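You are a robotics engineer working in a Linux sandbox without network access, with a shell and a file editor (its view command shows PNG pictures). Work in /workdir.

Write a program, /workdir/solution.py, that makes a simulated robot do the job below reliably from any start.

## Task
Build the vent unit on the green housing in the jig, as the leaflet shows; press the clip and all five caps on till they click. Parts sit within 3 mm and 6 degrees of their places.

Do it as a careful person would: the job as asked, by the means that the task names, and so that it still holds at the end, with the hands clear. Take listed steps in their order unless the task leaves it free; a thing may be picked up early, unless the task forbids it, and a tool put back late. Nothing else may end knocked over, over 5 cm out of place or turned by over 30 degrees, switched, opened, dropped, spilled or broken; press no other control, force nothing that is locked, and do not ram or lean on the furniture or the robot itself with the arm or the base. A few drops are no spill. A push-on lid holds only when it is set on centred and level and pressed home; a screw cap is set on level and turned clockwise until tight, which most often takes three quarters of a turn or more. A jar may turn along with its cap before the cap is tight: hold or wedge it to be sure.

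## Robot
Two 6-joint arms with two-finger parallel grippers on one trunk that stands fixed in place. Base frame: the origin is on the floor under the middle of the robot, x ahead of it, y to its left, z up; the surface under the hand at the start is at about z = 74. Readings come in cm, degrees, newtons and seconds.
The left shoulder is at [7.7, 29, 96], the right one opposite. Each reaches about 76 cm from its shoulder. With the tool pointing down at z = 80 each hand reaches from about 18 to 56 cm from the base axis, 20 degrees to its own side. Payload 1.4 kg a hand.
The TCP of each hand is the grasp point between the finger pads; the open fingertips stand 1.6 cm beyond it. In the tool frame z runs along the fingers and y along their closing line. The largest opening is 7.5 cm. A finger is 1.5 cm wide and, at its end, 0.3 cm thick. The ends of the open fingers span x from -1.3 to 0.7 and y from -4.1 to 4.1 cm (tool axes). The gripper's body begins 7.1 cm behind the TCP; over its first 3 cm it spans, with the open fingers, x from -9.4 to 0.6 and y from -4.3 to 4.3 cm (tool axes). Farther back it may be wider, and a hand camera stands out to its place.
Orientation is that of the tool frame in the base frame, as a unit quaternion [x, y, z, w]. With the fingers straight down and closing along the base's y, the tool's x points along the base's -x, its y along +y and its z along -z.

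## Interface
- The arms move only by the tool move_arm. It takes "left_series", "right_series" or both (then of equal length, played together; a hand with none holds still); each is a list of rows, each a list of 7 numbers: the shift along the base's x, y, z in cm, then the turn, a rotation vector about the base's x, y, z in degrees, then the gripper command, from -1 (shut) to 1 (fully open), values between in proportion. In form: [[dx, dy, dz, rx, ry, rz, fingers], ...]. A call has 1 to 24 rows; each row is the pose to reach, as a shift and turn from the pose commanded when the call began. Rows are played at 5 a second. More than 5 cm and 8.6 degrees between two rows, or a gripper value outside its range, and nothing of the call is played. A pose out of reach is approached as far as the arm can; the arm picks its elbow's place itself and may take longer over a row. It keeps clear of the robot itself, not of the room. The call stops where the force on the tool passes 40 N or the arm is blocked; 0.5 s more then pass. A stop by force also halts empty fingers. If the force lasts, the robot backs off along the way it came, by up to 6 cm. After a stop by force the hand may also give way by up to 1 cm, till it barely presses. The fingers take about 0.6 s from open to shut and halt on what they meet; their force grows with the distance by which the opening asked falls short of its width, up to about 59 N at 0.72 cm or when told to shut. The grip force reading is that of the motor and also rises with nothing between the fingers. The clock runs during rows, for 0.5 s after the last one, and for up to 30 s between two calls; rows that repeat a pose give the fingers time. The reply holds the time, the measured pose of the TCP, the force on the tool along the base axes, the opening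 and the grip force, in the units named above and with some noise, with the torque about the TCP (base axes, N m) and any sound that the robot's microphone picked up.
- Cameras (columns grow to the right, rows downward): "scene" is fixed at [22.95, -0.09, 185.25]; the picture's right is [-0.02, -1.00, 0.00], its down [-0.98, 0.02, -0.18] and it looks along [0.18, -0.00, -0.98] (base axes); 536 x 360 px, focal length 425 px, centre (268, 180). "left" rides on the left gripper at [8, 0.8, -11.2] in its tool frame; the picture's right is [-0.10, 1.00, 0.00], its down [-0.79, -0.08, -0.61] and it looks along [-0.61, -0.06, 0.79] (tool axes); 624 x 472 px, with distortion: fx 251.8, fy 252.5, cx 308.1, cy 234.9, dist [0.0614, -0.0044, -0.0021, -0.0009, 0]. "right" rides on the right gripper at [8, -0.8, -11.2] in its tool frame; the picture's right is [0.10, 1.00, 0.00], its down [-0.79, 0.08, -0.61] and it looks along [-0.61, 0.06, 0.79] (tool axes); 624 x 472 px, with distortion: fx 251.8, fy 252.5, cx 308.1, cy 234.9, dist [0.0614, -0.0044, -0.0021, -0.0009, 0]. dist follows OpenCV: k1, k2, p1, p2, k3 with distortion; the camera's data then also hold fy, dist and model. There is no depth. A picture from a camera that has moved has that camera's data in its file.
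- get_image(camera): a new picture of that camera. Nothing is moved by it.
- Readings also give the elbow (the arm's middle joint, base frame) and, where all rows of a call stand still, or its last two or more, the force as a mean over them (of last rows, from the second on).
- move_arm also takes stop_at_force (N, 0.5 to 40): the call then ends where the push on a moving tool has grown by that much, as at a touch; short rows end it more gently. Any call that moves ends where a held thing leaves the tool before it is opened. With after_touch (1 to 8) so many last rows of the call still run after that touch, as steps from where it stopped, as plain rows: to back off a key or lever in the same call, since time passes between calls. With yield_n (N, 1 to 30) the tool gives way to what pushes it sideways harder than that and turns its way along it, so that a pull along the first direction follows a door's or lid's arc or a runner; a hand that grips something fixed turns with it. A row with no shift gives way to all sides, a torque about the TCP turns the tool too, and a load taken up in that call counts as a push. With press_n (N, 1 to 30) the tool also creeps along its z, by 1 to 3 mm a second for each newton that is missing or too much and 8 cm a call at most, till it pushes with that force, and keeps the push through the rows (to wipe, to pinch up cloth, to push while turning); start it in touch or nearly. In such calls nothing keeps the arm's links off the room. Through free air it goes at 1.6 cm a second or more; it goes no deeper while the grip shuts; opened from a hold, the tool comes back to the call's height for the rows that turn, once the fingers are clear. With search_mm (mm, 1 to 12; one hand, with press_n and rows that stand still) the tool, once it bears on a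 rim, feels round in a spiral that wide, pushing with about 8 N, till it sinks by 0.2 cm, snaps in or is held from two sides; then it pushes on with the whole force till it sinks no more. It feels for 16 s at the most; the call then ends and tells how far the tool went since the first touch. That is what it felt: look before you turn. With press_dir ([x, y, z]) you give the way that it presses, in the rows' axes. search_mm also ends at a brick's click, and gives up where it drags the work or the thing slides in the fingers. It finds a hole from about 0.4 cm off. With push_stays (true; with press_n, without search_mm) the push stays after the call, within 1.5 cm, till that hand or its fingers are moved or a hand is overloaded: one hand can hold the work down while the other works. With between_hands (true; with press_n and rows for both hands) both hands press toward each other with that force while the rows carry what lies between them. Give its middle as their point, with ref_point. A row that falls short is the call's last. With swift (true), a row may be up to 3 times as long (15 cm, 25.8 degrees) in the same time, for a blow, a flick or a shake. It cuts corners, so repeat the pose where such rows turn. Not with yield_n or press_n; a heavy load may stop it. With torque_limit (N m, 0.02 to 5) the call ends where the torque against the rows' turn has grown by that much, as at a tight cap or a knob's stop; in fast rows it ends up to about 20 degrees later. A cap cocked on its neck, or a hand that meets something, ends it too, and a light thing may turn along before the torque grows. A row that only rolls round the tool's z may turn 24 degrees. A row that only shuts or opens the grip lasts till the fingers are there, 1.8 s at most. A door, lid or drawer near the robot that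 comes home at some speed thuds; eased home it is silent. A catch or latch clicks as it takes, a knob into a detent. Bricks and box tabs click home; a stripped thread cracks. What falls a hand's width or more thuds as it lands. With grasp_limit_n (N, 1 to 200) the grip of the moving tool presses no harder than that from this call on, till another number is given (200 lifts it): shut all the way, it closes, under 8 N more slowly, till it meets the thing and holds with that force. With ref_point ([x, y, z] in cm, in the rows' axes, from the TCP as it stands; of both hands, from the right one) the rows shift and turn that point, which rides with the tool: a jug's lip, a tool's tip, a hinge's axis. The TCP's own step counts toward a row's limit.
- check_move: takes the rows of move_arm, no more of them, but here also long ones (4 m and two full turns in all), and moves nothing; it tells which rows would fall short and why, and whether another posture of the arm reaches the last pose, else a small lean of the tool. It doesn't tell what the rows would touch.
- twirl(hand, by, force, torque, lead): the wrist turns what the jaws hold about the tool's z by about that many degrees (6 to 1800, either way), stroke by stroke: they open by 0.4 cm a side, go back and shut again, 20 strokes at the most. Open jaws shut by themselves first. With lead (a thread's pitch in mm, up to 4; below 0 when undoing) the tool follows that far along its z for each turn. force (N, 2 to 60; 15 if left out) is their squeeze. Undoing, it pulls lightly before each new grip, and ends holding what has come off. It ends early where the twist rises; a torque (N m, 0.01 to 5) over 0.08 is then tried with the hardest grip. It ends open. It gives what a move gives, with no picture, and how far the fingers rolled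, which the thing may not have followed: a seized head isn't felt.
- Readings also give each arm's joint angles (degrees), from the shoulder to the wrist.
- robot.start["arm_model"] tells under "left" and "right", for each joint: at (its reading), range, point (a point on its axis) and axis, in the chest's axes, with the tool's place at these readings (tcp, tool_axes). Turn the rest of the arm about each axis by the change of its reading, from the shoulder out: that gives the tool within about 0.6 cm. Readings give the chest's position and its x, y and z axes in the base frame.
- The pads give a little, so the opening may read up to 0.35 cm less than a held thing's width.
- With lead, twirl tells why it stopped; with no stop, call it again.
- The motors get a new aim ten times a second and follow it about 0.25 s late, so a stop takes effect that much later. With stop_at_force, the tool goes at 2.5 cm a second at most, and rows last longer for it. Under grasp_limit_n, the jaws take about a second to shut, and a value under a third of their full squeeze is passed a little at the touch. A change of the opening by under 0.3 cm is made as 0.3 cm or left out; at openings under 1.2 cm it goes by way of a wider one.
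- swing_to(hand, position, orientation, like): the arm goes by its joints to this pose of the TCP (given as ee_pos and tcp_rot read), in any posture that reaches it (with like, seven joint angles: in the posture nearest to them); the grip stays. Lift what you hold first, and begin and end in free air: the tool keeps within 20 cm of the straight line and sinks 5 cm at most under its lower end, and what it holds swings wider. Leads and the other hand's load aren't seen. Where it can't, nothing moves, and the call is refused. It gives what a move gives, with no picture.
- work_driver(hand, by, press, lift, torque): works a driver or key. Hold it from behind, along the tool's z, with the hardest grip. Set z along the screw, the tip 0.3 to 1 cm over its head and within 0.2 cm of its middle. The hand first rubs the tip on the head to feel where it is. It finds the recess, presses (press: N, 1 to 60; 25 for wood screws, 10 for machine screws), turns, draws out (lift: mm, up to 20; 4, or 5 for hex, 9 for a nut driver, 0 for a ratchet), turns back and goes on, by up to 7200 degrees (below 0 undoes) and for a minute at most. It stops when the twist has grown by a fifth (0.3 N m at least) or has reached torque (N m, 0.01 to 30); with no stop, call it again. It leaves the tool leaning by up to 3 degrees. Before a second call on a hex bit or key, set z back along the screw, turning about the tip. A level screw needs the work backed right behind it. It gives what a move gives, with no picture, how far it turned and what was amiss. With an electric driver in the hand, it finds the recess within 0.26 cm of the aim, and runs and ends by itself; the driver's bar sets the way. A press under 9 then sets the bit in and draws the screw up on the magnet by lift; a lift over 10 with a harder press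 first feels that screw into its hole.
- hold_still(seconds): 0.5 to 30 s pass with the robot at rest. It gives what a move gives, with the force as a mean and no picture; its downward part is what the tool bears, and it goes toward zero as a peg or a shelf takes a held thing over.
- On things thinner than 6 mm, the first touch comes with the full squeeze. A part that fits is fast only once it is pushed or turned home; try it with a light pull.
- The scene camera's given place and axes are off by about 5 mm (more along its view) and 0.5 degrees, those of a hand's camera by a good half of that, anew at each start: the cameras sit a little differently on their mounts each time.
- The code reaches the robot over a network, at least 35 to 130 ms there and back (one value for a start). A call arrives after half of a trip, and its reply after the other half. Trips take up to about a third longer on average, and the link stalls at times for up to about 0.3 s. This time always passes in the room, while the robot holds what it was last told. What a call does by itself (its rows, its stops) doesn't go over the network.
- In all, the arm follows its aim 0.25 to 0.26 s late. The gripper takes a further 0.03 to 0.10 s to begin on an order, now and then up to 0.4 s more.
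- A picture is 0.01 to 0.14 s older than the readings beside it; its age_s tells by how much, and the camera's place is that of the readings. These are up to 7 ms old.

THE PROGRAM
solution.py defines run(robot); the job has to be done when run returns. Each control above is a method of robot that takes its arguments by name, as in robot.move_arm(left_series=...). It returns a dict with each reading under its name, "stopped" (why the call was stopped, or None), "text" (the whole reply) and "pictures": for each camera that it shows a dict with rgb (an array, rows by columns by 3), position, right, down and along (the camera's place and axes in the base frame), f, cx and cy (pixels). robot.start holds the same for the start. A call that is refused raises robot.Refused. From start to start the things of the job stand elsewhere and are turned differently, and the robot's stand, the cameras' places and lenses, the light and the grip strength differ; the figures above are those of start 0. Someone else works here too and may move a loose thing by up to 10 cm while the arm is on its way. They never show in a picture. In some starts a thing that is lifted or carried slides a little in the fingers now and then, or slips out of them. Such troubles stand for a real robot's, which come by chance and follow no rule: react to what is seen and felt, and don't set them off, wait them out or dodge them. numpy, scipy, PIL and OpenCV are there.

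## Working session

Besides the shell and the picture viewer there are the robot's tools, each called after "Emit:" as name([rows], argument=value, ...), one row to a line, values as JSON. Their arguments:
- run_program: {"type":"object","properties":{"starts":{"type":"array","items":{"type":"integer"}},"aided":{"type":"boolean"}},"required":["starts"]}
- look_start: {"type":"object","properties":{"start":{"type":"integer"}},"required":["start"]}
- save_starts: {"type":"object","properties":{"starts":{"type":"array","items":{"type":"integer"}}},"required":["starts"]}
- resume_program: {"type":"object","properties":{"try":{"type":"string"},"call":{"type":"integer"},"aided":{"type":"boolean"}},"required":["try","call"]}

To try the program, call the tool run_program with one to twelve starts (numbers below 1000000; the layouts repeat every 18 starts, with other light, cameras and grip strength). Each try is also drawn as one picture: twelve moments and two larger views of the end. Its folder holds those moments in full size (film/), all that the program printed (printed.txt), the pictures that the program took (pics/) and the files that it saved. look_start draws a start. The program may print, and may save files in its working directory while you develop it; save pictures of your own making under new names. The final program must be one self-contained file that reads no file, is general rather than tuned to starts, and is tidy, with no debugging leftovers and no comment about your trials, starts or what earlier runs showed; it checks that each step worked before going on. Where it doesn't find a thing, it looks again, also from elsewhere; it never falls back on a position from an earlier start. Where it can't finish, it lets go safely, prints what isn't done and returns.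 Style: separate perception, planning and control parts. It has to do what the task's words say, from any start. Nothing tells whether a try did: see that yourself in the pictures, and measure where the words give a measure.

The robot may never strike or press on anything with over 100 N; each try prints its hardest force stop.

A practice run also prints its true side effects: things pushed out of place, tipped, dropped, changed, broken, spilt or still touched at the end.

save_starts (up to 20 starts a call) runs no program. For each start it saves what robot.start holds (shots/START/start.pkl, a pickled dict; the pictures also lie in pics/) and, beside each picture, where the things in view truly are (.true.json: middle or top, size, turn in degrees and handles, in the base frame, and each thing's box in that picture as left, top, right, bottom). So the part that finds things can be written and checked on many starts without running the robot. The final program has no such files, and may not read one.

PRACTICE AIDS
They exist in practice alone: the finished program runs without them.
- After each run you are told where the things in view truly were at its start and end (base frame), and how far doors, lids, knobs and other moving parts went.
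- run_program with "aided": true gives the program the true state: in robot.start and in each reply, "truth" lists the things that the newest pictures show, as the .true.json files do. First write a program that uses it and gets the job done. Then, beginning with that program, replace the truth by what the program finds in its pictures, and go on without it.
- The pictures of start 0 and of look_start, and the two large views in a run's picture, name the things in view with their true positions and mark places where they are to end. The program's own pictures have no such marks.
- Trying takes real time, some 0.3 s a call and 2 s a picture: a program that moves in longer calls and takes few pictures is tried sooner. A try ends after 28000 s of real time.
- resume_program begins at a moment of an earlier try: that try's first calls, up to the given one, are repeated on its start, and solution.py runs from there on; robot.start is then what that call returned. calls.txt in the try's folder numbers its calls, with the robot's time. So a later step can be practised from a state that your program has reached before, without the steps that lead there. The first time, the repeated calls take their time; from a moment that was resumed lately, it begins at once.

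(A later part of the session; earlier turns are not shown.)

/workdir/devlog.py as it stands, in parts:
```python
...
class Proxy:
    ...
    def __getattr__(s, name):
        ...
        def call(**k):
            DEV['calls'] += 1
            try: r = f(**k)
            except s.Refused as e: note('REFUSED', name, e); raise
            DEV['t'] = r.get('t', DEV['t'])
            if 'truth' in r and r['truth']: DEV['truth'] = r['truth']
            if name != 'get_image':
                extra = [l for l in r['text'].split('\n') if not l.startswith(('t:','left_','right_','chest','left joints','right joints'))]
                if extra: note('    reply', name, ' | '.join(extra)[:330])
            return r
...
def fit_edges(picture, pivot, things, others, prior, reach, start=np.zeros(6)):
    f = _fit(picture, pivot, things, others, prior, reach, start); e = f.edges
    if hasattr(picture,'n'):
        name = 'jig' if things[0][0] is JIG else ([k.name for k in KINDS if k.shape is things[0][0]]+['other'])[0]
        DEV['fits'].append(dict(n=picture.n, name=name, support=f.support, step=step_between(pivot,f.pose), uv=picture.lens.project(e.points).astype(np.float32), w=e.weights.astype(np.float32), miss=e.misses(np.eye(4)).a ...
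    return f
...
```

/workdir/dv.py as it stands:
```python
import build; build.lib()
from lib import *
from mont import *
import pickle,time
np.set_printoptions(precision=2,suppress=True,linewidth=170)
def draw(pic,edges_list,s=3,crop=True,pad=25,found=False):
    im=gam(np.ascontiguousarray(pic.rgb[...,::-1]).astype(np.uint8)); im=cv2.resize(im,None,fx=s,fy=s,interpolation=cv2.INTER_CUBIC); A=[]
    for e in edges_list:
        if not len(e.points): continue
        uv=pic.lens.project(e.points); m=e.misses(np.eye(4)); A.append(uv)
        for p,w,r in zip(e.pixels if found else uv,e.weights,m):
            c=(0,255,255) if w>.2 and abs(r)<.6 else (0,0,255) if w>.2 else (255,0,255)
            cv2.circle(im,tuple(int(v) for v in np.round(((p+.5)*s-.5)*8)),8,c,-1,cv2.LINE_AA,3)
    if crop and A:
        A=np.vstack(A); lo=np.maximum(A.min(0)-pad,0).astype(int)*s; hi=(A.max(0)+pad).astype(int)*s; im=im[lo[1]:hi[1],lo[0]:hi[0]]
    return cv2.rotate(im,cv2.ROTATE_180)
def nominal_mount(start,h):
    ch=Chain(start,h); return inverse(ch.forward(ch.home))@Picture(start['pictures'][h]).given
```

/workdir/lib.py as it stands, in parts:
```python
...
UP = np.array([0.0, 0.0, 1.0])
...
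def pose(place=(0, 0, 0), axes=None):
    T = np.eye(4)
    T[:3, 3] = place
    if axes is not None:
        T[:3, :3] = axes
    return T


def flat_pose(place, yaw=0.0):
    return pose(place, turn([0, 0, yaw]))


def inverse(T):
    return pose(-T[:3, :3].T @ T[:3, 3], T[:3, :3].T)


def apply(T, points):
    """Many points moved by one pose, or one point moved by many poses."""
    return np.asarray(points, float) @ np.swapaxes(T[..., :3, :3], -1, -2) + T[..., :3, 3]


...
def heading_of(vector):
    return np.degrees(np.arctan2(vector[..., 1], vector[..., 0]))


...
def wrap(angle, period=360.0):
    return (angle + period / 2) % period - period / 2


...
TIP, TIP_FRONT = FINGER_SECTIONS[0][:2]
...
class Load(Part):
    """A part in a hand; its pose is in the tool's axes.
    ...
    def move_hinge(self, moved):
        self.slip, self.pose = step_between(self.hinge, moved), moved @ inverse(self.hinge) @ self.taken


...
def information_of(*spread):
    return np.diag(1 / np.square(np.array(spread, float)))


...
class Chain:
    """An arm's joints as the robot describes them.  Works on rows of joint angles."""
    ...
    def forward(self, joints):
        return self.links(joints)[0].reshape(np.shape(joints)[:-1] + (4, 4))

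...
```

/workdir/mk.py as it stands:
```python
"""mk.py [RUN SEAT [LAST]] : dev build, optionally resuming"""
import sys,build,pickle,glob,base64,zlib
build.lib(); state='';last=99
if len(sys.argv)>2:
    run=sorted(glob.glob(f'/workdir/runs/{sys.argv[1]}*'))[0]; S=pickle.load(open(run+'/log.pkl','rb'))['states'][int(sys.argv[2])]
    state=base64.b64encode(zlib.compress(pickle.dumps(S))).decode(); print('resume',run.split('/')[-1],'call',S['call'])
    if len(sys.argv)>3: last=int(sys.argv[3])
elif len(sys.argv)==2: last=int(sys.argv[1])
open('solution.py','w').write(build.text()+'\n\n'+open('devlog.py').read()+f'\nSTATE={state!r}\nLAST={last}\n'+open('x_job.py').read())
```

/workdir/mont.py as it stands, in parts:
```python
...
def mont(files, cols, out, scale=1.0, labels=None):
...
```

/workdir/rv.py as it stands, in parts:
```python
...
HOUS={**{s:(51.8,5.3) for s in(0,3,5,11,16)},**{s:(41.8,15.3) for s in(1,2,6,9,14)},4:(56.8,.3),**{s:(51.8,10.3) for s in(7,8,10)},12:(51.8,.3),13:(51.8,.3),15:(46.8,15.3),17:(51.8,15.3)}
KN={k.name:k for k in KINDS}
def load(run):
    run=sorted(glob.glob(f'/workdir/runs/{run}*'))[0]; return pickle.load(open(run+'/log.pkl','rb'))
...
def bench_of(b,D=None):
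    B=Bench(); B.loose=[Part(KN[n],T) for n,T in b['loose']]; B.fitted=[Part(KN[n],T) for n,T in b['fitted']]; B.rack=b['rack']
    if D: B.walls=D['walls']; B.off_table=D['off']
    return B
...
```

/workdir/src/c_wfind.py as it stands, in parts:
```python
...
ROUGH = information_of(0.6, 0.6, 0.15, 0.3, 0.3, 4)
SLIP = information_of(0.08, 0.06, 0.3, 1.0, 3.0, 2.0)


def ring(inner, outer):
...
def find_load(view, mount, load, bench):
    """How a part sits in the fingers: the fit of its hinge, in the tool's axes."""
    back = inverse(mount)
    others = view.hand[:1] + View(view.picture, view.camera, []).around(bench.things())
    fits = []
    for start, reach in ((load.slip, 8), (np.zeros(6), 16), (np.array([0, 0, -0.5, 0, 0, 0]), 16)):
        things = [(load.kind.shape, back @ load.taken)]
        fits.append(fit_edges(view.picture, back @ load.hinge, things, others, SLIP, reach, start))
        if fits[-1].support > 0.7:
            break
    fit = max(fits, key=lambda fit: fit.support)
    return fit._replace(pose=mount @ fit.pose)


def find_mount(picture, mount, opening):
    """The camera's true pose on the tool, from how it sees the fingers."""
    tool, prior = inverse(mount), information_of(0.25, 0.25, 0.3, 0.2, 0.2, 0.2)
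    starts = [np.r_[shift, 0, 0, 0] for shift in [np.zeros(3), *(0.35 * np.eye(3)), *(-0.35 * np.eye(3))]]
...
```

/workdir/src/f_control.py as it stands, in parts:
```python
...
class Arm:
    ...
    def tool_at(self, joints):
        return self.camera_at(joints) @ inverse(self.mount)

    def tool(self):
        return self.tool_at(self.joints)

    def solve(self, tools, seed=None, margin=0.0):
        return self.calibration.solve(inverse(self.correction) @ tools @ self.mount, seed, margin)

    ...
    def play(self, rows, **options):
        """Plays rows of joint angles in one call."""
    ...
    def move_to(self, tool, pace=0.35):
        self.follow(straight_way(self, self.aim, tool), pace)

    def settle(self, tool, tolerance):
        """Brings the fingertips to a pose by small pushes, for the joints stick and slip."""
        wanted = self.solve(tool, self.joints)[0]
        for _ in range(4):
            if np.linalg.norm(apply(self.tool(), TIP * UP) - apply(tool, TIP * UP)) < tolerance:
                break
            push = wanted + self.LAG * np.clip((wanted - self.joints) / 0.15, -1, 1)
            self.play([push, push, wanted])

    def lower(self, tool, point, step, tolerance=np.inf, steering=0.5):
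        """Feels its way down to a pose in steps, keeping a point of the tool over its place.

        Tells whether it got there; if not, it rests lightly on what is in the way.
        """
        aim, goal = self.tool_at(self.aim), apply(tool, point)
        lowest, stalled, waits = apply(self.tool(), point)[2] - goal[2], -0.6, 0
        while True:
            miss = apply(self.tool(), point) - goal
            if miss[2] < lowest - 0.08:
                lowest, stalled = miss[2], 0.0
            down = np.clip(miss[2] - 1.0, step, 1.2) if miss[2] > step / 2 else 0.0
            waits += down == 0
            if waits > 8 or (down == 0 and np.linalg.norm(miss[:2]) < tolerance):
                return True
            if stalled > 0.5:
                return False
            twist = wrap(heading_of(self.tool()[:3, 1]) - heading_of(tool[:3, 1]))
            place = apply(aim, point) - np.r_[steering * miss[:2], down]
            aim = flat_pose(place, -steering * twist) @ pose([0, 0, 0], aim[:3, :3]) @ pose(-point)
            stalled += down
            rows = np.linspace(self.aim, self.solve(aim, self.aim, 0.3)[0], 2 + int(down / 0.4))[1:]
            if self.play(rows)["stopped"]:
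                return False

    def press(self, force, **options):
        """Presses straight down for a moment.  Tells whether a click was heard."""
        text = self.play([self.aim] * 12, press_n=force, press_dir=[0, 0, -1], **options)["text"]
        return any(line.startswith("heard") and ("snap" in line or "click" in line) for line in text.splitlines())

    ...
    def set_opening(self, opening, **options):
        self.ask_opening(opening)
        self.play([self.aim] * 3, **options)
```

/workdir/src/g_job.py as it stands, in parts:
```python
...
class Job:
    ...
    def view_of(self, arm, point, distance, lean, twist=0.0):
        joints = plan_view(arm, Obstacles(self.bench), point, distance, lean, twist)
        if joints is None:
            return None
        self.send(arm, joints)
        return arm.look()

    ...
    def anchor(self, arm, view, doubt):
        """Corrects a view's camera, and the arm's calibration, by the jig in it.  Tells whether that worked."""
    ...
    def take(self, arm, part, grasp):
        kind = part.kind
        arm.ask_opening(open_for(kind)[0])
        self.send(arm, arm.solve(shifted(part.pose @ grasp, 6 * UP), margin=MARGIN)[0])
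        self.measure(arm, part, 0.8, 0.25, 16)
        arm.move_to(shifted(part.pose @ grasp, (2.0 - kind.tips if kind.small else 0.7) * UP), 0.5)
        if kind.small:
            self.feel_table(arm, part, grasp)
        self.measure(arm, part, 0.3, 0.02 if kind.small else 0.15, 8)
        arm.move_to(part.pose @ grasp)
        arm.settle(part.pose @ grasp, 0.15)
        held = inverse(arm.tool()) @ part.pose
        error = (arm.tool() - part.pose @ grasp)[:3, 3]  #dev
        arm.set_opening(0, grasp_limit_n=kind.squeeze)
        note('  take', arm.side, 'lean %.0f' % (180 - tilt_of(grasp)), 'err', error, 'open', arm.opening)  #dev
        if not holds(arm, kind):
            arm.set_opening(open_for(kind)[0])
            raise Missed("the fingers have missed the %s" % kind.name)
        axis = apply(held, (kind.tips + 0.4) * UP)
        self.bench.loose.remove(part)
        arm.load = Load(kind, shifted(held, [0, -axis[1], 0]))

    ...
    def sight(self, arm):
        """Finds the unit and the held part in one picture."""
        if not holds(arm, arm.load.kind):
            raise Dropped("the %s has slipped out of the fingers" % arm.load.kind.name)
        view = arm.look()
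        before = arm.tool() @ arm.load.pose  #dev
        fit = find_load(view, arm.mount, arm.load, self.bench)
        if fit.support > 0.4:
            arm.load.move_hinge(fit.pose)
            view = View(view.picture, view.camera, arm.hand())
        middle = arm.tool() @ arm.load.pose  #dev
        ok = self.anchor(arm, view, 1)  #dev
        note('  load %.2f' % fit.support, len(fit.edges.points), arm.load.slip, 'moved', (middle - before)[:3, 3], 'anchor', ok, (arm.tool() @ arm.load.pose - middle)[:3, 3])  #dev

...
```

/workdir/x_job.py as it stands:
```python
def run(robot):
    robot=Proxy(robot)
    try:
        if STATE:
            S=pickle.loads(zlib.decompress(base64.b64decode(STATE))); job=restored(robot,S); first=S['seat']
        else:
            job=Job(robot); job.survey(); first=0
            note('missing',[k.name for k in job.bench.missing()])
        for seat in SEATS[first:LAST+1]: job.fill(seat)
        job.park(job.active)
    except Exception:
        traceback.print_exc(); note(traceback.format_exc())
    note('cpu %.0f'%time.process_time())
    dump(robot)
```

View /workdir/v/m.png

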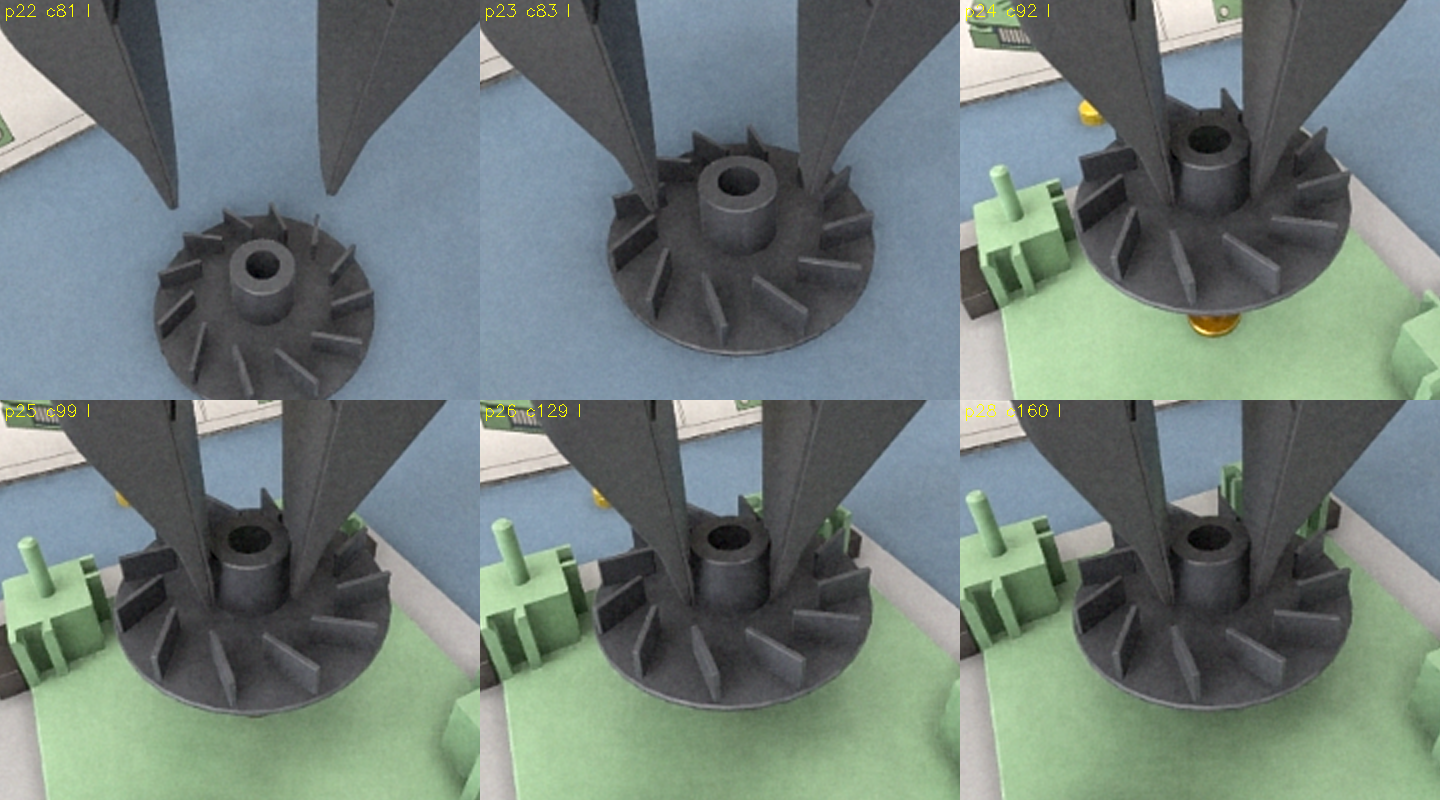

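```bash
cd /workdir && cat > t20.py <<'EOF'
from rv import *
D=load(sys.argv[1]); a,b=int(sys.argv[2]),int(sys.argv[3])
import lib
ch={s:Chain(D['start'],s) for s in('left','right')}
for m in D['moves']:
    if a<=m['call']<=b:
        r=m['rows']; c=ch[m['side']]; lead=(c.forward(r[-1])-c.forward(m['joints']))[:3,3]
        print(m['call'],m['side'][0],len(r),'tool',m['tool'][:3,3],'lead',lead,'F',m['reply'][m['side']+'_contact_force'],'w',m['reply'][m['side']+'_gripper_width'],m['options'] or '',m['reply']['stopped'] or '')
EOF
python3 t20.py 015 64 76; python3 t20.py 015 100 128; python3 t20.py 015 148 160;  python3 t20.py 015 225 240
```

```text
64 l 1 tool [-0.03  0.01  6.7 ] lead [ 0.08  0.   -0.2 ] F [-1.2, -0.3, -0.2] w 1.1  
65 l 1 tool [-0.02 -0.1   6.61] lead [ 0.09  0.1  -0.26] F [0.3, 1.3, 1.7] w 1.1  
66 l 1 tool [-0.01  0.    6.47] lead [ 0.09  0.04 -0.26] F [-0.6, 0.1, 0.5] w 1.1  
67 l 1 tool [-0.01 -0.03  6.19] lead [ 0.11  0.06 -0.13] F [-0.6, 0.1, -0.2] w 1.1  
68 l 3 tool [-0.05 -0.14  5.17] lead [ 0.15  0.17 -0.31] F [-1.3, 1.3, 0.0] w 1.1  
69 l 3 tool [ 0.   -0.11  4.58] lead [ 0.09  0.14 -0.75] F [-1.2, -0.3, 0.7] w 1.1  
70 l 2 tool [ 0.01 -0.09  4.28] lead [ 0.08  0.13 -0.96] F [-1.0, 0.2, 0.8] w 1.1  
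71 l 2 tool [-0.01 -0.11  3.78] lead [ 0.09  0.15 -0.96] F [-0.1, -0.3, 0.6] w 1.1  
72 l 2 tool [ 0.02 -0.09  3.72] lead [ 0.06  0.13 -1.4 ] F [-2.6, 0.6, 6.2] w 1.1  
73 l 2 tool [ 0.04 -0.06  3.69] lead [ 0.04  0.1  -1.87] F [-1.6, 0.4, 8.1] w 1.1  
74 l 2 tool [ 0.03 -0.03  3.66] lead [ 0.04  0.06 -2.34] F [-1.6, -0.5, 10.0] w 1.1  
75 l 2 tool [ 0.03 -0.04  3.61] lead [ 0.04  0.08 -2.79] F [-1.9, 1.7, 11.6] w 1.1  
100 l 1 tool [ 0.1  -0.01  7.18] lead [-0.03  0.12 -0.16] F [2.2, -1.2, -1.6] w 2.28  
101 l 1 tool [-0.04  0.01  6.97] lead [ 0.08  0.1  -0.1 ] F [0.1, -0.1, 0.2] w 2.28  
102 l 1 tool [-0.09  0.08  6.92] lead [ 0.17  0.02 -0.05] F [-0.1, -0.2, 0.0] w 2.28  
103 l 1 tool [-0.06  0.06  6.93] lead [ 0.21 -0.   -0.06] F [-0.8, 0.8, -0.5] w 2.28  
104 l 1 tool [-0.06  0.06  6.93] lead [ 0.26 -0.04 -0.06] F [-1.8, 0.4, -0.6] w 2.28  
105 l 1 tool [ 0.08 -0.    6.9 ] lead [ 0.17 -0.01 -0.03] F [-1.5, 0.8, 0.2] w 2.28  
106 l 1 tool [0.13 0.06 6.9 ] lead [ 0.1  -0.08 -0.03] F [-0.8, 0.6, -0.9] w 2.28  
107 l 1 tool [0.13 0.05 6.9 ] lead [ 0.06 -0.11 -0.03] F [-1.6, -0.1, -0.5] w 2.28  
108 l 1 tool [ 0.1 -0.   6.9] lead [ 0.04 -0.09 -0.03] F [-0.2, 0.3, -0.5] w 2.28  
109 l 1 tool [ 0.1  -0.01  6.9 ] lead [ 0.01 -0.09 -0.03] F [-0.3, -0.7, 0.2] w 2.28  
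110 l 1 tool [0.13 0.02 6.86] lead [-0.05 -0.12 -0.14] F [0.0, -0.4, 0.1] w 2.28  
111 l 1 tool [0.04 0.04 6.74] lead [-0.01 -0.15 -0.17] F [0.6, -0.3, 0.2] w 2.28  
112 l 1 tool [-0.02 -0.    6.64] lead [ 0.04 -0.13 -0.22] F [-1.2, 0.5, -0.8] w 2.28  
113 l 1 tool [-0.01 -0.04  6.46] lead [ 0.06 -0.1  -0.19] F [-0.2, -0.4, 1.1] w 2.28  
114 l 1 tool [ 0.1  -0.08  6.38] lead [-0.02 -0.04 -0.26] F [0.0, 0.0, 2.0] w 2.28  
115 l 1 tool [ 0.11 -0.07  6.38] lead [-0.06 -0.02 -0.41] F [-0.3, 0.7, 1.9] w 2.28  
116 l 1 tool [ 0.12 -0.07  6.36] lead [-0.1   0.01 -0.55] F [0.5, -0.1, 3.3] w 2.28  
117 l 1 tool [ 0.1  -0.09  6.34] lead [-0.13  0.06 -0.67] F [-0.6, 0.6, 4.9] w 2.28  
118 l 1 tool [ 0.11 -0.08  6.33] lead [-0.18  0.1  -0.81] F [-0.2, 0.3, 7.1] w 2.28  
120 l 12 tool [ 0.17 -0.04  6.4 ] lead [-0.25  0.06 -0.95] F [-0.1, -0.5, 10.4] w 2.28 {'press_n': 10, 'press_dir': [0, 0, -1], 'search_mm': 4} 
121 l 3 tool [ 0.18 -0.01  6.29] lead [-0.08  0.01 -1.27] F [-1.4, -0.6, 10.0] w 2.28  
122 l 3 tool [ 0.22 -0.02  6.18] lead [-0.13  0.03 -2.36] F [-2.1, 0.8, 15.0] w 2.28  
123 l 3 tool [ 0.3  -0.03  6.03] lead [-0.21  0.04 -3.42] F [-4.7, 1.5, 20.0] w 2.28  
124 l 3 tool [ 0.32 -0.09  5.92] lead [-0.24  0.11 -4.39] F [-7.3, 2.9, 28.1] w 2.28  
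125 l 3 tool [ 0.23 -0.03  5.51] lead [-0.15  0.05 -4.93] F [-8.4, 2.9, 32.1] w 2.28  
126 l 2 tool [ 0.27 -0.05  5.43] lead [-0.19  0.08 -5.4 ] F [-9.2, 3.5, 34.6] w 2.28  
128 l 2 tool [ 0.21 -0.06  6.29] lead [-0.14  0.09 -6.77] F [-1.7, 0.0, 3.3] w 2.28  stopped in row 2 (left hand): the force on the tool passed its limit at 40 N (the readings are from after the stop); the commanded pose is now the measured one
148 l 1 tool [0.17 0.04 6.79] lead [ 0.02 -0.04 -0.2 ] F [-1.2, 0.1, 1.3] w 2.27  
149 l 1 tool [ 0.21 -0.02  6.71] lead [-0.06  0.01 -0.26] F [1.1, -0.4, 0.1] w 2.27  
150 l 1 tool [ 0.2  -0.02  6.55] lead [-0.11  0.04 -0.26] F [0.2, 0.7, 1.0] w 2.27  
151 l 1 tool [0.07 0.03 6.39] lead [-0.03  0.01 -0.25] F [-0.3, -0.9, 0.4] w 2.27  
152 l 1 tool [0.07 0.06 6.24] lead [-0.02 -0.02 -0.25] F [-0.1, -0.4, 0.3] w 2.27  
153 l 3 tool [-0.15  0.06  5.62] lead [ 0.2  -0.02 -0.82] F [-1.2, 0.1, 4.1] w 2.27  
154 l 2 tool [-0.16  0.03  5.56] lead [ 0.21  0.02 -1.42] F [-2.4, 0.7, 7.8] w 2.27  
156 l 12 tool [-0.11  0.1   5.69] lead [ 0.16 -0.05 -1.53] F [-3.1, 1.9, 7.8] w 2.27 {'press_n': 10, 'press_dir': [0, 0, -1], 'search_mm': 4} 
157 l 2 tool [-0.13  0.08  5.62] lead [-0.    0.   -0.79] F [0.5, 0.2, 4.3] w 2.27  
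158 l 2 tool [-0.12  0.03  5.57] lead [-0.01  0.06 -1.41] F [-1.8, 0.9, 8.0] w 2.27  
159 l 2 tool [-0.12  0.08  5.5 ] lead [-0.01  0.01 -1.95] F [-2.0, -0.1, 12.2] w 2.27  
225 l 1 tool [ 0.05 -0.17  6.65] lead [ 0.06 -0.03 -0.08] F [-0.4, 0.1, -0.2] w 2.27  
226 l 1 tool [ 0.08 -0.16  6.59] lead [ 0.04  0.   -0.17] F [-0.7, -0.5, 0.8] w 2.27  
227 l 1 tool [ 0.14 -0.1   6.44] lead [-0.03 -0.01 -0.17] F [-0.3, -0.2, 0.4] w 2.27  
228 l 1 tool [ 0.1  -0.13  6.35] lead [-0.04  0.03 -0.22] F [0.4, -0.4, -1.3] w 2.27  
229 l 1 tool [ 0.09 -0.17  6.31] lead [-0.05  0.1  -0.34] F [0.8, 0.4, 3.1] w 2.27  
230 l 3 tool [ 0.15 -0.08  6.18] lead [-0.13  0.01 -1.4 ] F [-3.0, 1.2, 8.0] w 2.27  
231 l 3 tool [ 0.14 -0.13  6.08] lead [-0.11  0.07 -2.51] F [-1.8, 2.5, 13.9] w 2.27  
232 l 3 tool [ 0.14 -0.14  6.  ] lead [-0.12  0.09 -3.54] F [-6.2, 2.0, 20.3] w 2.27  
233 l 3 tool [ 0.2  -0.08  5.92] lead [-0.19  0.03 -4.5 ] F [-6.7, 3.5, 26.4] w 2.27  
235 l 12 tool [ 0.26 -0.11  6.37] lead [-0.28  0.07 -5.04] F [0.2, 1.3, 9.0] w 2.27 {'press_n': 10, 'press_dir': [0, 0, -1], 'search_mm': 4} 
236 l 3 tool [ 0.28 -0.14  6.25] lead [-0.12  0.   -1.24] F [-0.9, -0.1, 8.3] w 2.27  
237 l 3 tool [ 0.29 -0.12  6.11] lead [-0.15 -0.02 -2.31] F [-4.4, 2.0, 15.3] w 2.27  
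238 l 3 tool [ 0.31 -0.14  6.02] lead [-0.17  0.01 -3.38] F [-4.3, 2.5, 23.3] w 2.27  
239 l 3 tool [ 0.3  -0.2   5.94] lead [-0.17  0.08 -4.38] F [-6.5, 3.3, 27.8] w 2.27  
```

```bash
cd /workdir && python3 - <<'EOF'
import re
def sub(f,a,b):
    s=open(f).read(); assert s.count(a)==1,(f,a,s.count(a)); open(f,'w').write(s.replace(a,b))
f='src/f_control.py'
s=open(f).read()
a=s.index('    def settle(self'); b=s.index('    def press(self')
s=s[:a]+'''    def lower(self, tool, point, step, tolerance=np.inf, steering=0.5):
        """Feels its way down to a pose in steps, keeping a point of the tool over its place.

        Tells whether it got there; if not, it rests lightly on what is in the way.
        """
        aim, goal = self.tool_at(self.aim), apply(tool, point)
        miss = apply(self.tool(), point) - goal
        strain, waits = -0.6, 0
        while True:
            down = np.clip(miss[2] - 1.0, step, 1.2) if miss[2] > step / 2 else min(miss[2] + step, 0)
            waits += down <= 0
            if waits > 8 or (down == 0 and np.linalg.norm(miss[:2]) < tolerance):
                return True
            twist = wrap(heading_of(self.tool()[:3, 1]) - heading_of(tool[:3, 1]))
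            place = apply(aim, point) - np.r_[steering * miss[:2], down]
            aim = flat_pose(place, -steering * twist) @ pose([0, 0, 0], aim[:3, :3]) @ pose(-point)
            rows = np.linspace(self.aim, self.solve(aim, self.aim, 0.3)[0], 2 + int(abs(down) / 0.4))[1:]
            stopped = self.play(rows)["stopped"]
            before, miss = miss, apply(self.tool(), point) - goal
            strain = max(strain + down - 3 * (before - miss)[2], min(strain, 0))
            if stopped or strain > 0.55 or (self.tool() - aim)[2, 3] > 2.5:
                return False

'''+s[b:]
open(f,'w').write(s)
f='src/g_job.py'
sub(f,'''        arm.move_to(part.pose @ grasp)
        arm.settle(part.pose @ grasp, 0.15)
        held = inverse(arm.tool()) @ part.pose
        error = (arm.tool() - part.pose @ grasp)[:3, 3]  #dev
        arm.set_opening(0, grasp_limit_n=kind.squeeze)
''','''        if kind.small:
            arm.move_to(part.pose @ grasp)
        arm.lower(part.pose @ grasp, TIP * UP, 0.2, 0.12)
        error = (arm.tool() - part.pose @ grasp)[:3, 3]  #dev
        arm.set_opening(0, grasp_limit_n=kind.squeeze)
        held = inverse(arm.tool()) @ part.pose
''')
sub(f,"'err', error, 'open'","'err', error, (arm.tool() - part.pose @ grasp)[:3, 3], 'open'")
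sub(f,"        ok = self.anchor(arm, view, 1)  #dev\n","        ok = self.anchor(arm, view, 1)\n")
sub('devlog.py',"'right joints'))]","'right joints')) and 'stops so far' not in l]")
sub('src/c_wfind.py','''    fits = []
    for start, reach in ((load.slip, 8), (np.zeros(6), 16), (np.array([0, 0, -0.5, 0, 0, 0]), 16)):
        things = [(load.kind.shape, back @ load.taken)]
        fits.append(fit_edges(view.picture, back @ load.hinge, things, others, SLIP, reach, start))
        if fits[-1].support > 0.7:
            break
    fit = max(fits, key=lambda fit: fit.support)
''','''    things = [(load.kind.shape, back @ load.taken)]
    tries = [(SLIP, load.slip, 8), (SLIP, np.zeros(6), 16), (SLIP, np.array([0, 0, -0.5, 0, 0, 0]), 16)]
    tries += [(WIDE_SLIP, np.array([x, 0, z, 0, 0, 0]), 16) for x, z in ((0, 0), (0.4, 0.4), (-0.4, -0.4), (-0.8, -0.8))]
    fit = None
    for prior, start, reach in tries:
        other = fit_edges(view.picture, back @ load.hinge, things, others, prior, reach, start)
        if fit is None or other.support > fit.support + 0.1:
            fit = other
        if fit.support > 0.7:
            break
''')
sub('src/c_wfind.py','''SLIP = information_of(0.08, 0.06, 0.3, 1.0, 3.0, 2.0)
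''','''SLIP = information_of(0.08, 0.06, 0.3, 1.0, 3.0, 2.0)
WIDE_SLIP = information_of(0.4, 0.1, 0.5, 3.0, 10.0, 4.0)
''')
EOF
cat > t21.py <<'EOF'
from rv import *
import time
D=load(sys.argv[1]); ims=[]
for n in map(int,sys.argv[2].split(',')):
    v=D['views'][n-1]; V=view_of(v,False); B=bench_of(v['bench']); L=Load(KN[v['load'][0]],v['taken'])
    t=time.time(); f=find_load(V,v['mount'],L,B); L.move_hinge(f.pose)
    print(n,'%.2f'%f.support,len(f.edges.points),L.slip,'sd',np.sqrt(np.diag(np.linalg.inv(f.information))),'t %.1f'%(time.time()-t))
    ims.append(draw(V.picture,[f.edges],3))
mont(ims,2,'v/m.png')
EOF
python3 build.py; python3 t21.py 015 24,25,27,29; cat dv.py
```

```text
24 0.89 160 [ 0.69 -0.01  0.94 -0.22 -0.03  0.05] sd [0.04 0.03 0.05 0.47 0.85 3.89] t 0.4
25 0.88 177 [ 0.72 -0.02  0.92 -0.32 -0.46  0.09] sd [0.04 0.02 0.04 0.49 0.76 3.6 ] t 0.4
27 0.86 177 [ 0.71 -0.01  0.95  0.13  4.23  0.03] sd [0.04 0.03 0.04 0.46 0.58 3.88] t 0.4
29 0.89 175 [ 0.73 -0.02  0.92  0.02  3.31  0.14] sd [0.04 0.03 0.04 0.47 0.64 3.89] t 0.4
import build; build.lib()
from lib import *
from mont import *
import pickle,time
np.set_printoptions(precision=2,suppress=True,linewidth=170)
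def draw(pic,edges_list,s=3,crop=True,pad=25,found=False):
    im=gam(np.ascontiguousarray(pic.rgb[...,::-1]).astype(np.uint8)); im=cv2.resize(im,None,fx=s,fy=s,interpolation=cv2.INTER_CUBIC); A=[]
    for e in edges_list:
        if not len(e.points): continue
        uv=pic.lens.project(e.points); m=e.misses(np.eye(4)); A.append(uv)
        for p,w,r in zip(e.pixels if found else uv,e.weights,m):
            c=(0,255,255) if w>.2 and abs(r)<.6 else (0,0,255) if w>.2 else (255,0,255)
            cv2.circle(im,tuple(int(v) for v in np.round(((p+.5)*s-.5)*8)),8,c,-1,cv2.LINE_AA,3)
    if crop and A:
        A=np.vstack(A); lo=np.maximum(A.min(0)-pad,0).astype(int)*s; hi=(A.max(0)+pad).astype(int)*s; im=im[lo[1]:hi[1],lo[0]:hi[0]]
    return cv2.rotate(im,cv2.ROTATE_180)
def nominal_mount(start,h):
    ch=Chain(start,h); return inverse(ch.forward(ch.home))@Picture(start['pictures'][h]).given
```

```bash
cd /workdir && python3 mk.py 015 1 16
```

```text
resume 015_start2 call 79
```

Emit:
resume_program(try="015_start2", call=79, aided=true)

```text
start 2: the program ran to its end; ended at 428 s after 224 calls; force stops 0; side effects: vt keeper is still touched; picture: runs/016_start2/film.png
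truly, at the start (base frame, cm): brass bush middle [35.5, 2.5, 75.2], turned 115.0 degrees; fan wheel middle [48.2, -4.7, 75.1], turned -178.0 degrees; pleated filter middle [50.8, 48.0, 76.9], turned 0.0 degrees; rubber damper middle [40.8, -17.5, 74.6], turned 46.0 degrees; pleated filter middle [50.8, 43.5, 76.9], turned 0.0 degrees; rubber damper middle [26.3, -15.0, 74.6], turned -62.0 degrees; pleated filter middle [50.8, 39.0, 76.9], turned 0.0 degrees; rubber damper middle [39.2, -27.7, 74.6], turned -15.0 degrees; pleated filter middle [50.8, 34.5, 76.9], turned 0.0 degrees; rubber damper middle [29.3, -3.1, 74.6], turned -69.0 degrees; slotted vent cover middle [34.4, 43.1, 75.0], turned -40.0 degrees; spindle clip middle [57.5, 15.6, 74.5], turned 48.0 degrees; corner cap middle [55.6, -34.7, 74.7], turned 149.0 degrees; corner cap middle [48.4, -28.2, 74.7], turned 64.0 degrees; corner cap middle [29.2, 2.4, 74.7], turned -79.0 degrees; corner cap middle [53.5, -21.3, 74.7], turned 142.0 degrees
truly, at the end (base frame, cm): fan wheel middle [41.9, 15.3, 76.6], turned -157.0 degrees; pleated filter middle [50.8, 48.0, 76.9], turned 0.0 degrees; rubber damper middle [40.8, -17.5, 74.6], turned 46.0 degrees; pleated filter middle [50.8, 43.5, 76.9], turned 0.0 degrees; rubber damper middle [26.3, -15.0, 74.6], turned -62.0 degrees; pleated filter middle [50.8, 39.0, 76.9], turned 0.0 degrees; rubber damper middle [39.2, -27.7, 74.6], turned -15.0 degrees; pleated filter middle [50.8, 34.5, 76.9], turned 0.0 degrees; rubber damper middle [29.3, -3.1, 74.6], turned -69.0 degrees; slotted vent cover middle [34.4, 43.1, 75.0], turned -40.0 degrees; spindle clip middle [41.9, 15.2, 78.3], turned -11.0 degrees; corner cap middle [55.6, -34.7, 74.7], turned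 149.0 degrees; corner cap middle [48.4, -28.2, 74.7], turned 64.0 degrees; corner cap middle [29.2, 2.4, 74.7], turned -79.0 degrees; corner cap middle [53.5, -21.3, 74.7], turned 142.0 degrees; dust cap middle [35.2, -12.4, 74.7], turned 28.0 degrees
Traceback (most recent call last):
  File "solution.py", line 1753, in run
    for seat in SEATS[first:LAST+1]: job.fill(seat)
                                     ~~~~~~~~^^^^^^
  File "solution.py", line 1726, in fill
    note('=== seat', k); return _fill(self, seat)
                                ~~~~~^^^^^^^^^^^^
  File "solution.py", line 1665, in fill
    return self.put(transfer.arm, seat, transfer.place)
           ~~~~~~~~^^^^^^^^^^^^^^^^^^^^^^^^^^^^^^^^^^^^
  File "solution.py", line 1642, in put
    raise Trouble("the %s won't go on" % seat.kind.name)
<run_path>.Trouble: the spindle clip won't go on
```

```bash
cd /workdir; cut -c1-250 runs/016*/notes.txt
```

```text
[c79 p0 t0] === seat 1
[c79 p0 t0] fan wheel cost 2.2 [  6.48 -19.75] -> [0.   0.   1.43]
[c81 p1 t137]   measure 0.95 [ 0.34 -0.76  0.29]
[c83 p2 t139]   measure 0.95 [-0.23  0.04 -0.01]
[c88 p2 t144]   take left lean 14 err [ 0.07 -0.05  0.04] [ 0.09 -0.04  0.17] open 2.26
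[c91 p3 t152]   load 0.92 165 [-0.01 -0.01 -0.04 -0.37  0.28  0.03] moved [-0.03 -0.01 -0.04] anchor True [-0.05 -0.   -0.  ]
[c98 p4 t157]   load 0.87 164 [-0.01 -0.02 -0.05 -0.2   0.85  0.03] moved [-0.01  0.   -0.01] anchor True [0.05 0.13 0.  ]
[c101 p4 t160]   gate True [-0.02  0.01  3.89  0.15  0.35  0.04]
[c105 p4 t163]   entry True [0.   0.16 3.2  0.16 0.55 0.22]
[c112 p4 t170]   down False [ 0.05 -0.08  1.22  0.15  0.38 -0.05]
[c116 p5 t174]   fitted 0.94 [ 0.07 -0.02  0.03 -1.46 -0.69  0.  ]
[c116 p5 t174] === seat 2
[c116 p5 t174] spindle clip cost 7.2 [15.84  0.53] -> [-15. -24.   0.]
[c118 p6 t179]   measure 0.96 [-0.03  0.01  0.05]
[c127 p6 t188]   table True -0.03
[c128 p7 t188]   measure 1.00 [-0.52 -0.11 -0.01]
[c131 p7 t193]   take left lean 37 err [ 0.1   0.02 -0.01] [ 0.05  0.02 -0.03] open 1.67
[c142 p7 t209] spindle clip cost 2.7 [-14.97 -24.2 ] -> [0.  0.  3.7]
[c144 p8 t213]   measure 0.96 [ 0.16 -0.27 -0.01]
[c150 p8 t221]   table True 0.39
[c151 p9 t221]   measure 0.87 [ 0.08  0.02 -0.  ]
[c157 p9 t228]   take left lean 0 err [-0.02 -0.08  0.04] [-0.   -0.19 -0.09] open 1.70
[c159 p10 t232]   load 0.91 35 [-0.06 -0.02 -0.17 -0.07  0.03  0.06] moved [-0.07 -0.   -0.17] anchor True [-0.03  0.02 -0.01]
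[c166 p11 t238]   load 0.89 36 [-0.05 -0.02 -0.21 -0.01  0.12  0.06] moved [ 0.01 -0.   -0.05] anchor True [0.05 0.12 0.04]
[c177 p11 t247]   gate True [-0.12  0.04  4.33  0.08  0.08 -0.07]
[c190 p11 t257]   entry False [-0.04  0.01  4.    0.29  0.61  0.05]
[c190 p11 t257]   down False [-0.04  0.01  4.    0.29  0.61  0.05]
[c191 p11 t274]     reply move_arm the left tool went since the first touch: [0.02, 0.04, -0.01]
[c192 p11 t274]   press False [-0.02  0.15  4.12 -0.82  0.63 -0.2 ] 1.68
[c200 p13 t280]   load 0.84 37 [-0.05 -0.03 -0.23 -0.06  0.21  0.07] moved [ 0.   -0.   -0.02] anchor True [-0.03 -0.04 -0.03]
[c203 p13 t283]   gate True [ 0.07 -0.04  4.59 -0.16 -0.27 -0.01]
[c210 p13 t288]   entry True [ 0.14 -0.1   3.87 -0.2  -0.5   0.06]
[c213 p13 t291]   down True [ 0.2  -0.08  3.44 -0.09 -0.43  0.02]
[c214 p13 t308]     reply move_arm the left tool went since the first touch: [0.03, -0.01, -0.01]
[c215 p13 t309]   press False [ 0.17 -0.11  3.67  0.22 -0.32 -0.71] 1.68
[c223 p15 t315]   load 0.85 34 [-0.05 -0.02 -0.21 -0.02  0.12  0.06] moved [-0.    0.    0.02] anchor True [-0.04 -0.1   0.  ]
[c233 p15 t323]   gate True [-0.06  0.02  4.37 -0.01 -0.43  0.02]
[c238 p15 t327]   entry True [ 0.12 -0.02  3.91 -0.16 -0.84  0.1 ]
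[c242 p15 t331]   down True [ 0.18 -0.03  3.44 -0.33 -1.1   0.12]
[c243 p15 t348]     reply move_arm the left tool went since the first touch: [0.03, 0.0, 0.0]
[c244 p15 t348]   press False [ 0.14 -0.21  3.66 -0.51 -0.96 -0.48] 1.68
[c252 p17 t355]   load 0.88 34 [-0.05 -0.02 -0.2  -0.05  0.2   0.05] moved [0.   0.   0.01] anchor True [ 0.04  0.04 -0.01]
[c261 p17 t362]   gate True [ 0.02  0.05  4.5  -0.09  0.01 -0.  ]
[c267 p17 t367]   entry True [ 0.18 -0.05  3.9  -0.3  -0.36 -0.06]
[c272 p17 t372]   down False [ 0.21 -0.1   3.39 -0.4  -0.55 -0.09]
[c273 p17 t388]     reply move_arm the left tool went since the first touch: [0.03, -0.01, 0.0]
[c274 p17 t389]   press False [ 0.22 -0.06  3.63 -0.45  0.07 -0.15] 1.68
[c282 p19 t395]   load 0.88 33 [-0.05 -0.02 -0.2  -0.01  0.16  0.05] moved [-0.   -0.    0.01] anchor True [0.02 0.1  0.01]
[c289 p19 t401]   gate True [-0.03 -0.08  4.49 -0.19  0.01  0.08]
[c295 p19 t406]   entry True [ 0.15 -0.07  3.92 -0.15 -0.63  0.07]
[c300 p19 t411]   down False [ 0.21 -0.02  3.43 -0.14 -0.97 -0.19]
[c301 p19 t427]     reply move_arm the left tool went since the first touch: [0.02, -0.01, 0.0]
[c302 p19 t428]   press False [ 0.21 -0.01  3.66 -0.29 -1.01 -0.72] 1.68
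[c303 p20 t428] Traceback (most recent call last):
  File "solution.py", line 1753, in run
    for seat in SEATS[first:LAST+1]: job.fill(seat)
                                     ~~~~~~~~^^^^^^
  File "solution.py", line 1726, in fill
    note('=== seat', k); return _fill(self, seat)
                                ~~~~~^^^^^^^^^^^^
  File "solution.py", line 1665, in fill
    return self.put(transfer.arm, seat, transfer.place)
           ~~~~~~~~^^^^^^^^^^^^^^^^^^^^^^^^^^^^^^^^^^^^
  File "solution.py", line 1642, in put
    raise Trouble("the %s won't go on" % seat.kind.name)
<run_path>.Trouble: the spindle clip won't go on

[c303 p20 t428] cpu 6
```

```bash
cd /workdir && cat > t20.py <<'EOF'
from rv import *
D=load(sys.argv[1]); a,b=int(sys.argv[2]),int(sys.argv[3]); name=sys.argv[4] if len(sys.argv)>4 else None
H=np.array(HOUS[int(glob.glob(f'runs/{sys.argv[1]}*')[0].split('start')[1])%18]+(74,))
ch={s:Chain(D['start'],s) for s in('left','right')}
for m in D['moves']:
    if a<=m['call']<=b:
        r=m['rows']; c=ch[m['side']]; lead=(c.forward(r[-1])-c.forward(m['joints']))[:3,3]
        T=[t for t in m['reply'].get('truth') or [] if name and name in t['name']]; T=sorted(T,key=lambda t:np.linalg.norm(np.array(t['centre'])-H-m['tool'][:3,3]))[:1]
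        print(m['call'],m['side'][0],len(r),'tool',m['tool'][:3,3],'lead',lead,'F',m['reply'][m['side']+'_contact_force'],'w',m['reply'][m['side']+'_gripper_width'],*[(np.array(t['centre'])-H,t.get('tilt')) for t in T],m['options'] or '',m['reply']['stopped'] or '')
EOF
python3 t20.py 016 167 216 clip | sed 's/array//'; python3 rv.py 016 10,11,12,13,14,20 c
```

```text
167 l 1 tool [0.25 0.01 6.77] lead [-0.13  0.07 -0.3 ] F [0.0, 0.9, 0.3] w 1.69 (([-0.1,  0. ,  5.5]), 2)  
168 l 1 tool [ 0.19 -0.01  6.68] lead [-0.11  0.06 -0.35] F [-0.9, 0.9, 0.1] w 1.69 (([-0.1,  0.1,  5.4]), 2)  
169 l 1 tool [ 0.22 -0.    6.53] lead [-0.15  0.04 -0.36] F [-0.8, -0.5, 0.5] w 1.69 (([-0.1,  0. ,  5.2]), 2)  
170 l 1 tool [0.11 0.08 6.33] lead [-0.06 -0.06 -0.16] F [2.3, -0.9, -0.5] w 1.69 (([-0.2,  0.1,  5. ]), 2)  
171 l 1 tool [0.04 0.   6.24] lead [ 0.05 -0.04 -0.06] F [-0.5, -0.1, 0.5] w 1.69 (([-0.3,  0.1,  5. ]), 2)  
172 l 1 tool [0.07 0.   6.33] lead [ 0.09 -0.06 -0.04] F [-1.7, 0.6, -0.4] w 1.69 (([-0.2,  0. ,  5. ]), 2)  
173 l 1 tool [ 0.1  -0.01  6.38] lead [ 0.11 -0.07 -0.08] F [-1.0, 0.9, -0.4] w 1.69 (([-0.2,  0. ,  5.1]), 2)  
174 l 1 tool [ 0.24 -0.01  6.35] lead [ 0.01 -0.08 -0.05] F [-1.5, 1.1, -0.2] w 1.69 (([-0.1,  0. ,  5.1]), 2)  
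175 l 1 tool [ 0.33 -0.07  6.5 ] lead [-0.11 -0.03 -0.2 ] F [-1.1, 0.8, 0.1] w 1.69 (([ 0. , -0.1,  5.2]), 3)  
176 l 1 tool [ 0.35 -0.07  6.49] lead [-0.21 -0.01 -0.2 ] F [0.6, 0.5, -0.2] w 1.69 (([ 0. , -0.1,  5.2]), 3)  
177 l 1 tool [ 0.06 -0.    6.3 ] lead [-0.01 -0.06  0.  ] F [1.3, -0.8, -0.2] w 1.69 (([-0.3,  0. ,  5. ]), 2)  
178 l 1 tool [0.07 0.   6.25] lead [ 0.04 -0.09 -0.1 ] F [-1.1, 0.9, 0.4] w 1.69 (([-0.2,  0. ,  5. ]), 2)  
179 l 1 tool [0.08 0.01 6.22] lead [ 0.09 -0.12 -0.22] F [-0.2, -0.4, 0.0] w 1.69 (([-0.2,  0. ,  4.9]), 2)  
180 l 1 tool [ 0.1  -0.03  6.08] lead [ 0.12 -0.11 -0.22] F [-1.3, 0.0, 1.4] w 1.69 (([-0.2,  0. ,  4.8]), 2)  
181 l 1 tool [ 0.12 -0.03  6.06] lead [ 0.14 -0.11 -0.36] F [-0.6, -0.3, 1.2] w 1.69 (([-0.2,  0. ,  4.8]), 2)  
182 l 1 tool [ 0.12 -0.04  6.05] lead [ 0.17 -0.11 -0.49] F [-0.9, -0.2, 1.1] w 1.69 (([-0.2,  0. ,  4.8]), 2)  
183 l 1 tool [0.15 0.01 6.02] lead [ 0.17 -0.17 -0.62] F [-1.0, 0.2, 4.2] w 1.69 (([-0.2,  0. ,  4.8]), 2)  
184 l 1 tool [ 0.14 -0.03  6.02] lead [ 0.2  -0.15 -0.77] F [-2.0, 0.2, 2.5] w 1.69 (([-0.2,  0. ,  4.8]), 2)  
185 l 1 tool [ 0.14 -0.03  6.01] lead [ 0.22 -0.16 -0.91] F [-1.2, 0.4, 3.0] w 1.69 (([-0.2,  0. ,  4.8]), 2)  
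186 l 1 tool [ 0.12 -0.08  6.  ] lead [ 0.27 -0.12 -1.04] F [-2.2, 1.3, 2.9] w 1.69 (([-0.2,  0. ,  4.8]), 2)  
187 l 1 tool [ 0.15 -0.03  5.99] lead [ 0.27 -0.15 -1.18] F [-2.4, 1.0, 5.6] w 1.69 (([-0.2,  0. ,  4.8]), 2)  
188 l 1 tool [ 0.14 -0.09  5.97] lead [ 0.31 -0.1  -1.31] F [-3.5, 1.8, 5.8] w 1.69 (([-0.2,  0. ,  4.8]), 2)  
189 l 1 tool [ 0.15 -0.08  5.97] lead [ 0.33 -0.09 -1.46] F [-1.6, 0.2, 5.5] w 1.69 (([-0.2,  0. ,  4.8]), 2)  
190 l 1 tool [ 0.16 -0.04  5.97] lead [ 0.34 -0.11 -1.61] F [0.2, -0.5, 7.4] w 1.69 (([-0.2,  0. ,  4.8]), 2)  
192 l 12 tool [0.18 0.14 6.09] lead [ 0.32 -0.29 -1.75] F [1.7, -1.3, 9.3] w 1.68 (([-0.2,  0. ,  4.8]), 2) {'press_n': 30, 'press_dir': [0, 0, -1], 'search_mm': 4} 
194 l 6 tool [0.18 0.03 8.22] lead [ 0.05 -0.11  0.06] F [-0.9, 0.1, 0.8] w 1.68 (([-0.2, -0.1,  6.9]), 3)  
195 l 1 tool [ 0.21 -0.09  8.2 ] lead [ 0.05 -0.04 -0.23] F [0.2, 1.0, 0.5] w 1.68 (([-0.1, -0.1,  6.9]), 3)  
196 l 1 tool [ 0.34 -0.05  7.88] lead [-0.07 -0.08 -0.21] F [-1.7, 0.5, 0.6] w 1.68 (([ 0. , -0.1,  6.6]), 3)  
197 l 1 tool [ 0.25 -0.07  7.68] lead [-0.05 -0.07 -0.31] F [0.0, 0.0, -0.7] w 1.68 (([-0.1, -0.1,  6.4]), 3)  
198 l 1 tool [ 0.26 -0.1   7.37] lead [-0.07 -0.04 -0.3 ] F [0.2, 0.0, 0.9] w 1.68 (([-0.1, -0.1,  6.1]), 3)  
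199 l 1 tool [ 0.27 -0.09  7.09] lead [-0.1  -0.04 -0.32] F [0.8, 0.9, 1.4] w 1.68 (([-0.1, -0.1,  5.8]), 3)  
201 l 1 tool [ 0.15 -0.09  6.89] lead [-0.02 -0.06 -0.3 ] F [0.2, -0.3, 0.6] w 1.68 (([-0.1, -0.1,  5.6]), 3)  
202 l 1 tool [ 0.19 -0.11  6.71] lead [-0.02 -0.02 -0.27] F [0.3, -0.4, 0.4] w 1.68 (([-0.1, -0.1,  5.5]), 3)  
203 l 1 tool [ 0.24 -0.06  6.59] lead [-0.06 -0.05 -0.29] F [-0.1, 0.4, 0.2] w 1.68 (([-0.1, -0.1,  5.3]), 3)  
204 l 1 tool [ 0.26 -0.06  6.49] lead [-0.09 -0.06 -0.34] F [0.3, 0.0, -0.2] w 1.68 (([-0.1, -0.1,  5.2]), 3)  
205 l 1 tool [ 0.29 -0.08  6.35] lead [-0.14 -0.04 -0.36] F [0.1, 0.0, 1.2] w 1.68 (([ 0. , -0.1,  5.1]), 3)  
206 l 1 tool [ 0.15 -0.09  6.19] lead [-0.04 -0.03 -0.35] F [-0.4, 0.0, -0.1] w 1.68 (([-0.2, -0.1,  4.9]), 3)  
207 l 1 tool [ 0.13 -0.07  6.02] lead [ 0.02 -0.05 -0.32] F [-1.0, -0.5, -0.2] w 1.68 (([-0.2, -0.1,  4.7]), 3)  
208 l 1 tool [ 0.18 -0.09  5.97] lead [ 0.02 -0.03 -0.43] F [-1.2, -0.2, -0.4] w 1.68 (([-0.1, -0.1,  4.7]), 3)  
209 l 1 tool [ 0.3  -0.04  5.92] lead [-0.09 -0.07 -0.53] F [0.8, -0.7, -0.7] w 1.68 (([ 0. , -0.1,  4.7]), 3)  
210 l 1 tool [ 0.3  -0.12  5.86] lead [-0.14 -0.   -0.62] F [-0.3, 0.9, 1.3] w 1.68 (([ 0. , -0.1,  4.6]), 3)  
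211 l 2 tool [ 0.36 -0.1   5.54] lead [-0.19 -0.02 -0.8 ] F [-2.6, 0.3, 3.4] w 1.68 (([ 0. , -0.1,  4.3]), 3)  
212 l 2 tool [ 0.37 -0.1   5.49] lead [-0.21 -0.02 -1.25] F [0.8, 0.0, 5.8] w 1.68 (([ 0. , -0.1,  4.3]), 3)  
213 l 2 tool [ 0.36 -0.11  5.44] lead [-0.2  -0.01 -1.7 ] F [0.1, -0.1, 9.0] w 1.68 (([ 0. , -0.1,  4.3]), 3)  
215 l 12 tool [ 0.33 -0.15  5.66] lead [-0.17  0.03 -1.91] F [0.5, -0.5, 9.5] w 1.68 (([ 0.1, -0.1,  4.3]), 3) {'press_n': 30, 'press_dir': [0, 0, -1], 'search_mm': 4} 
```

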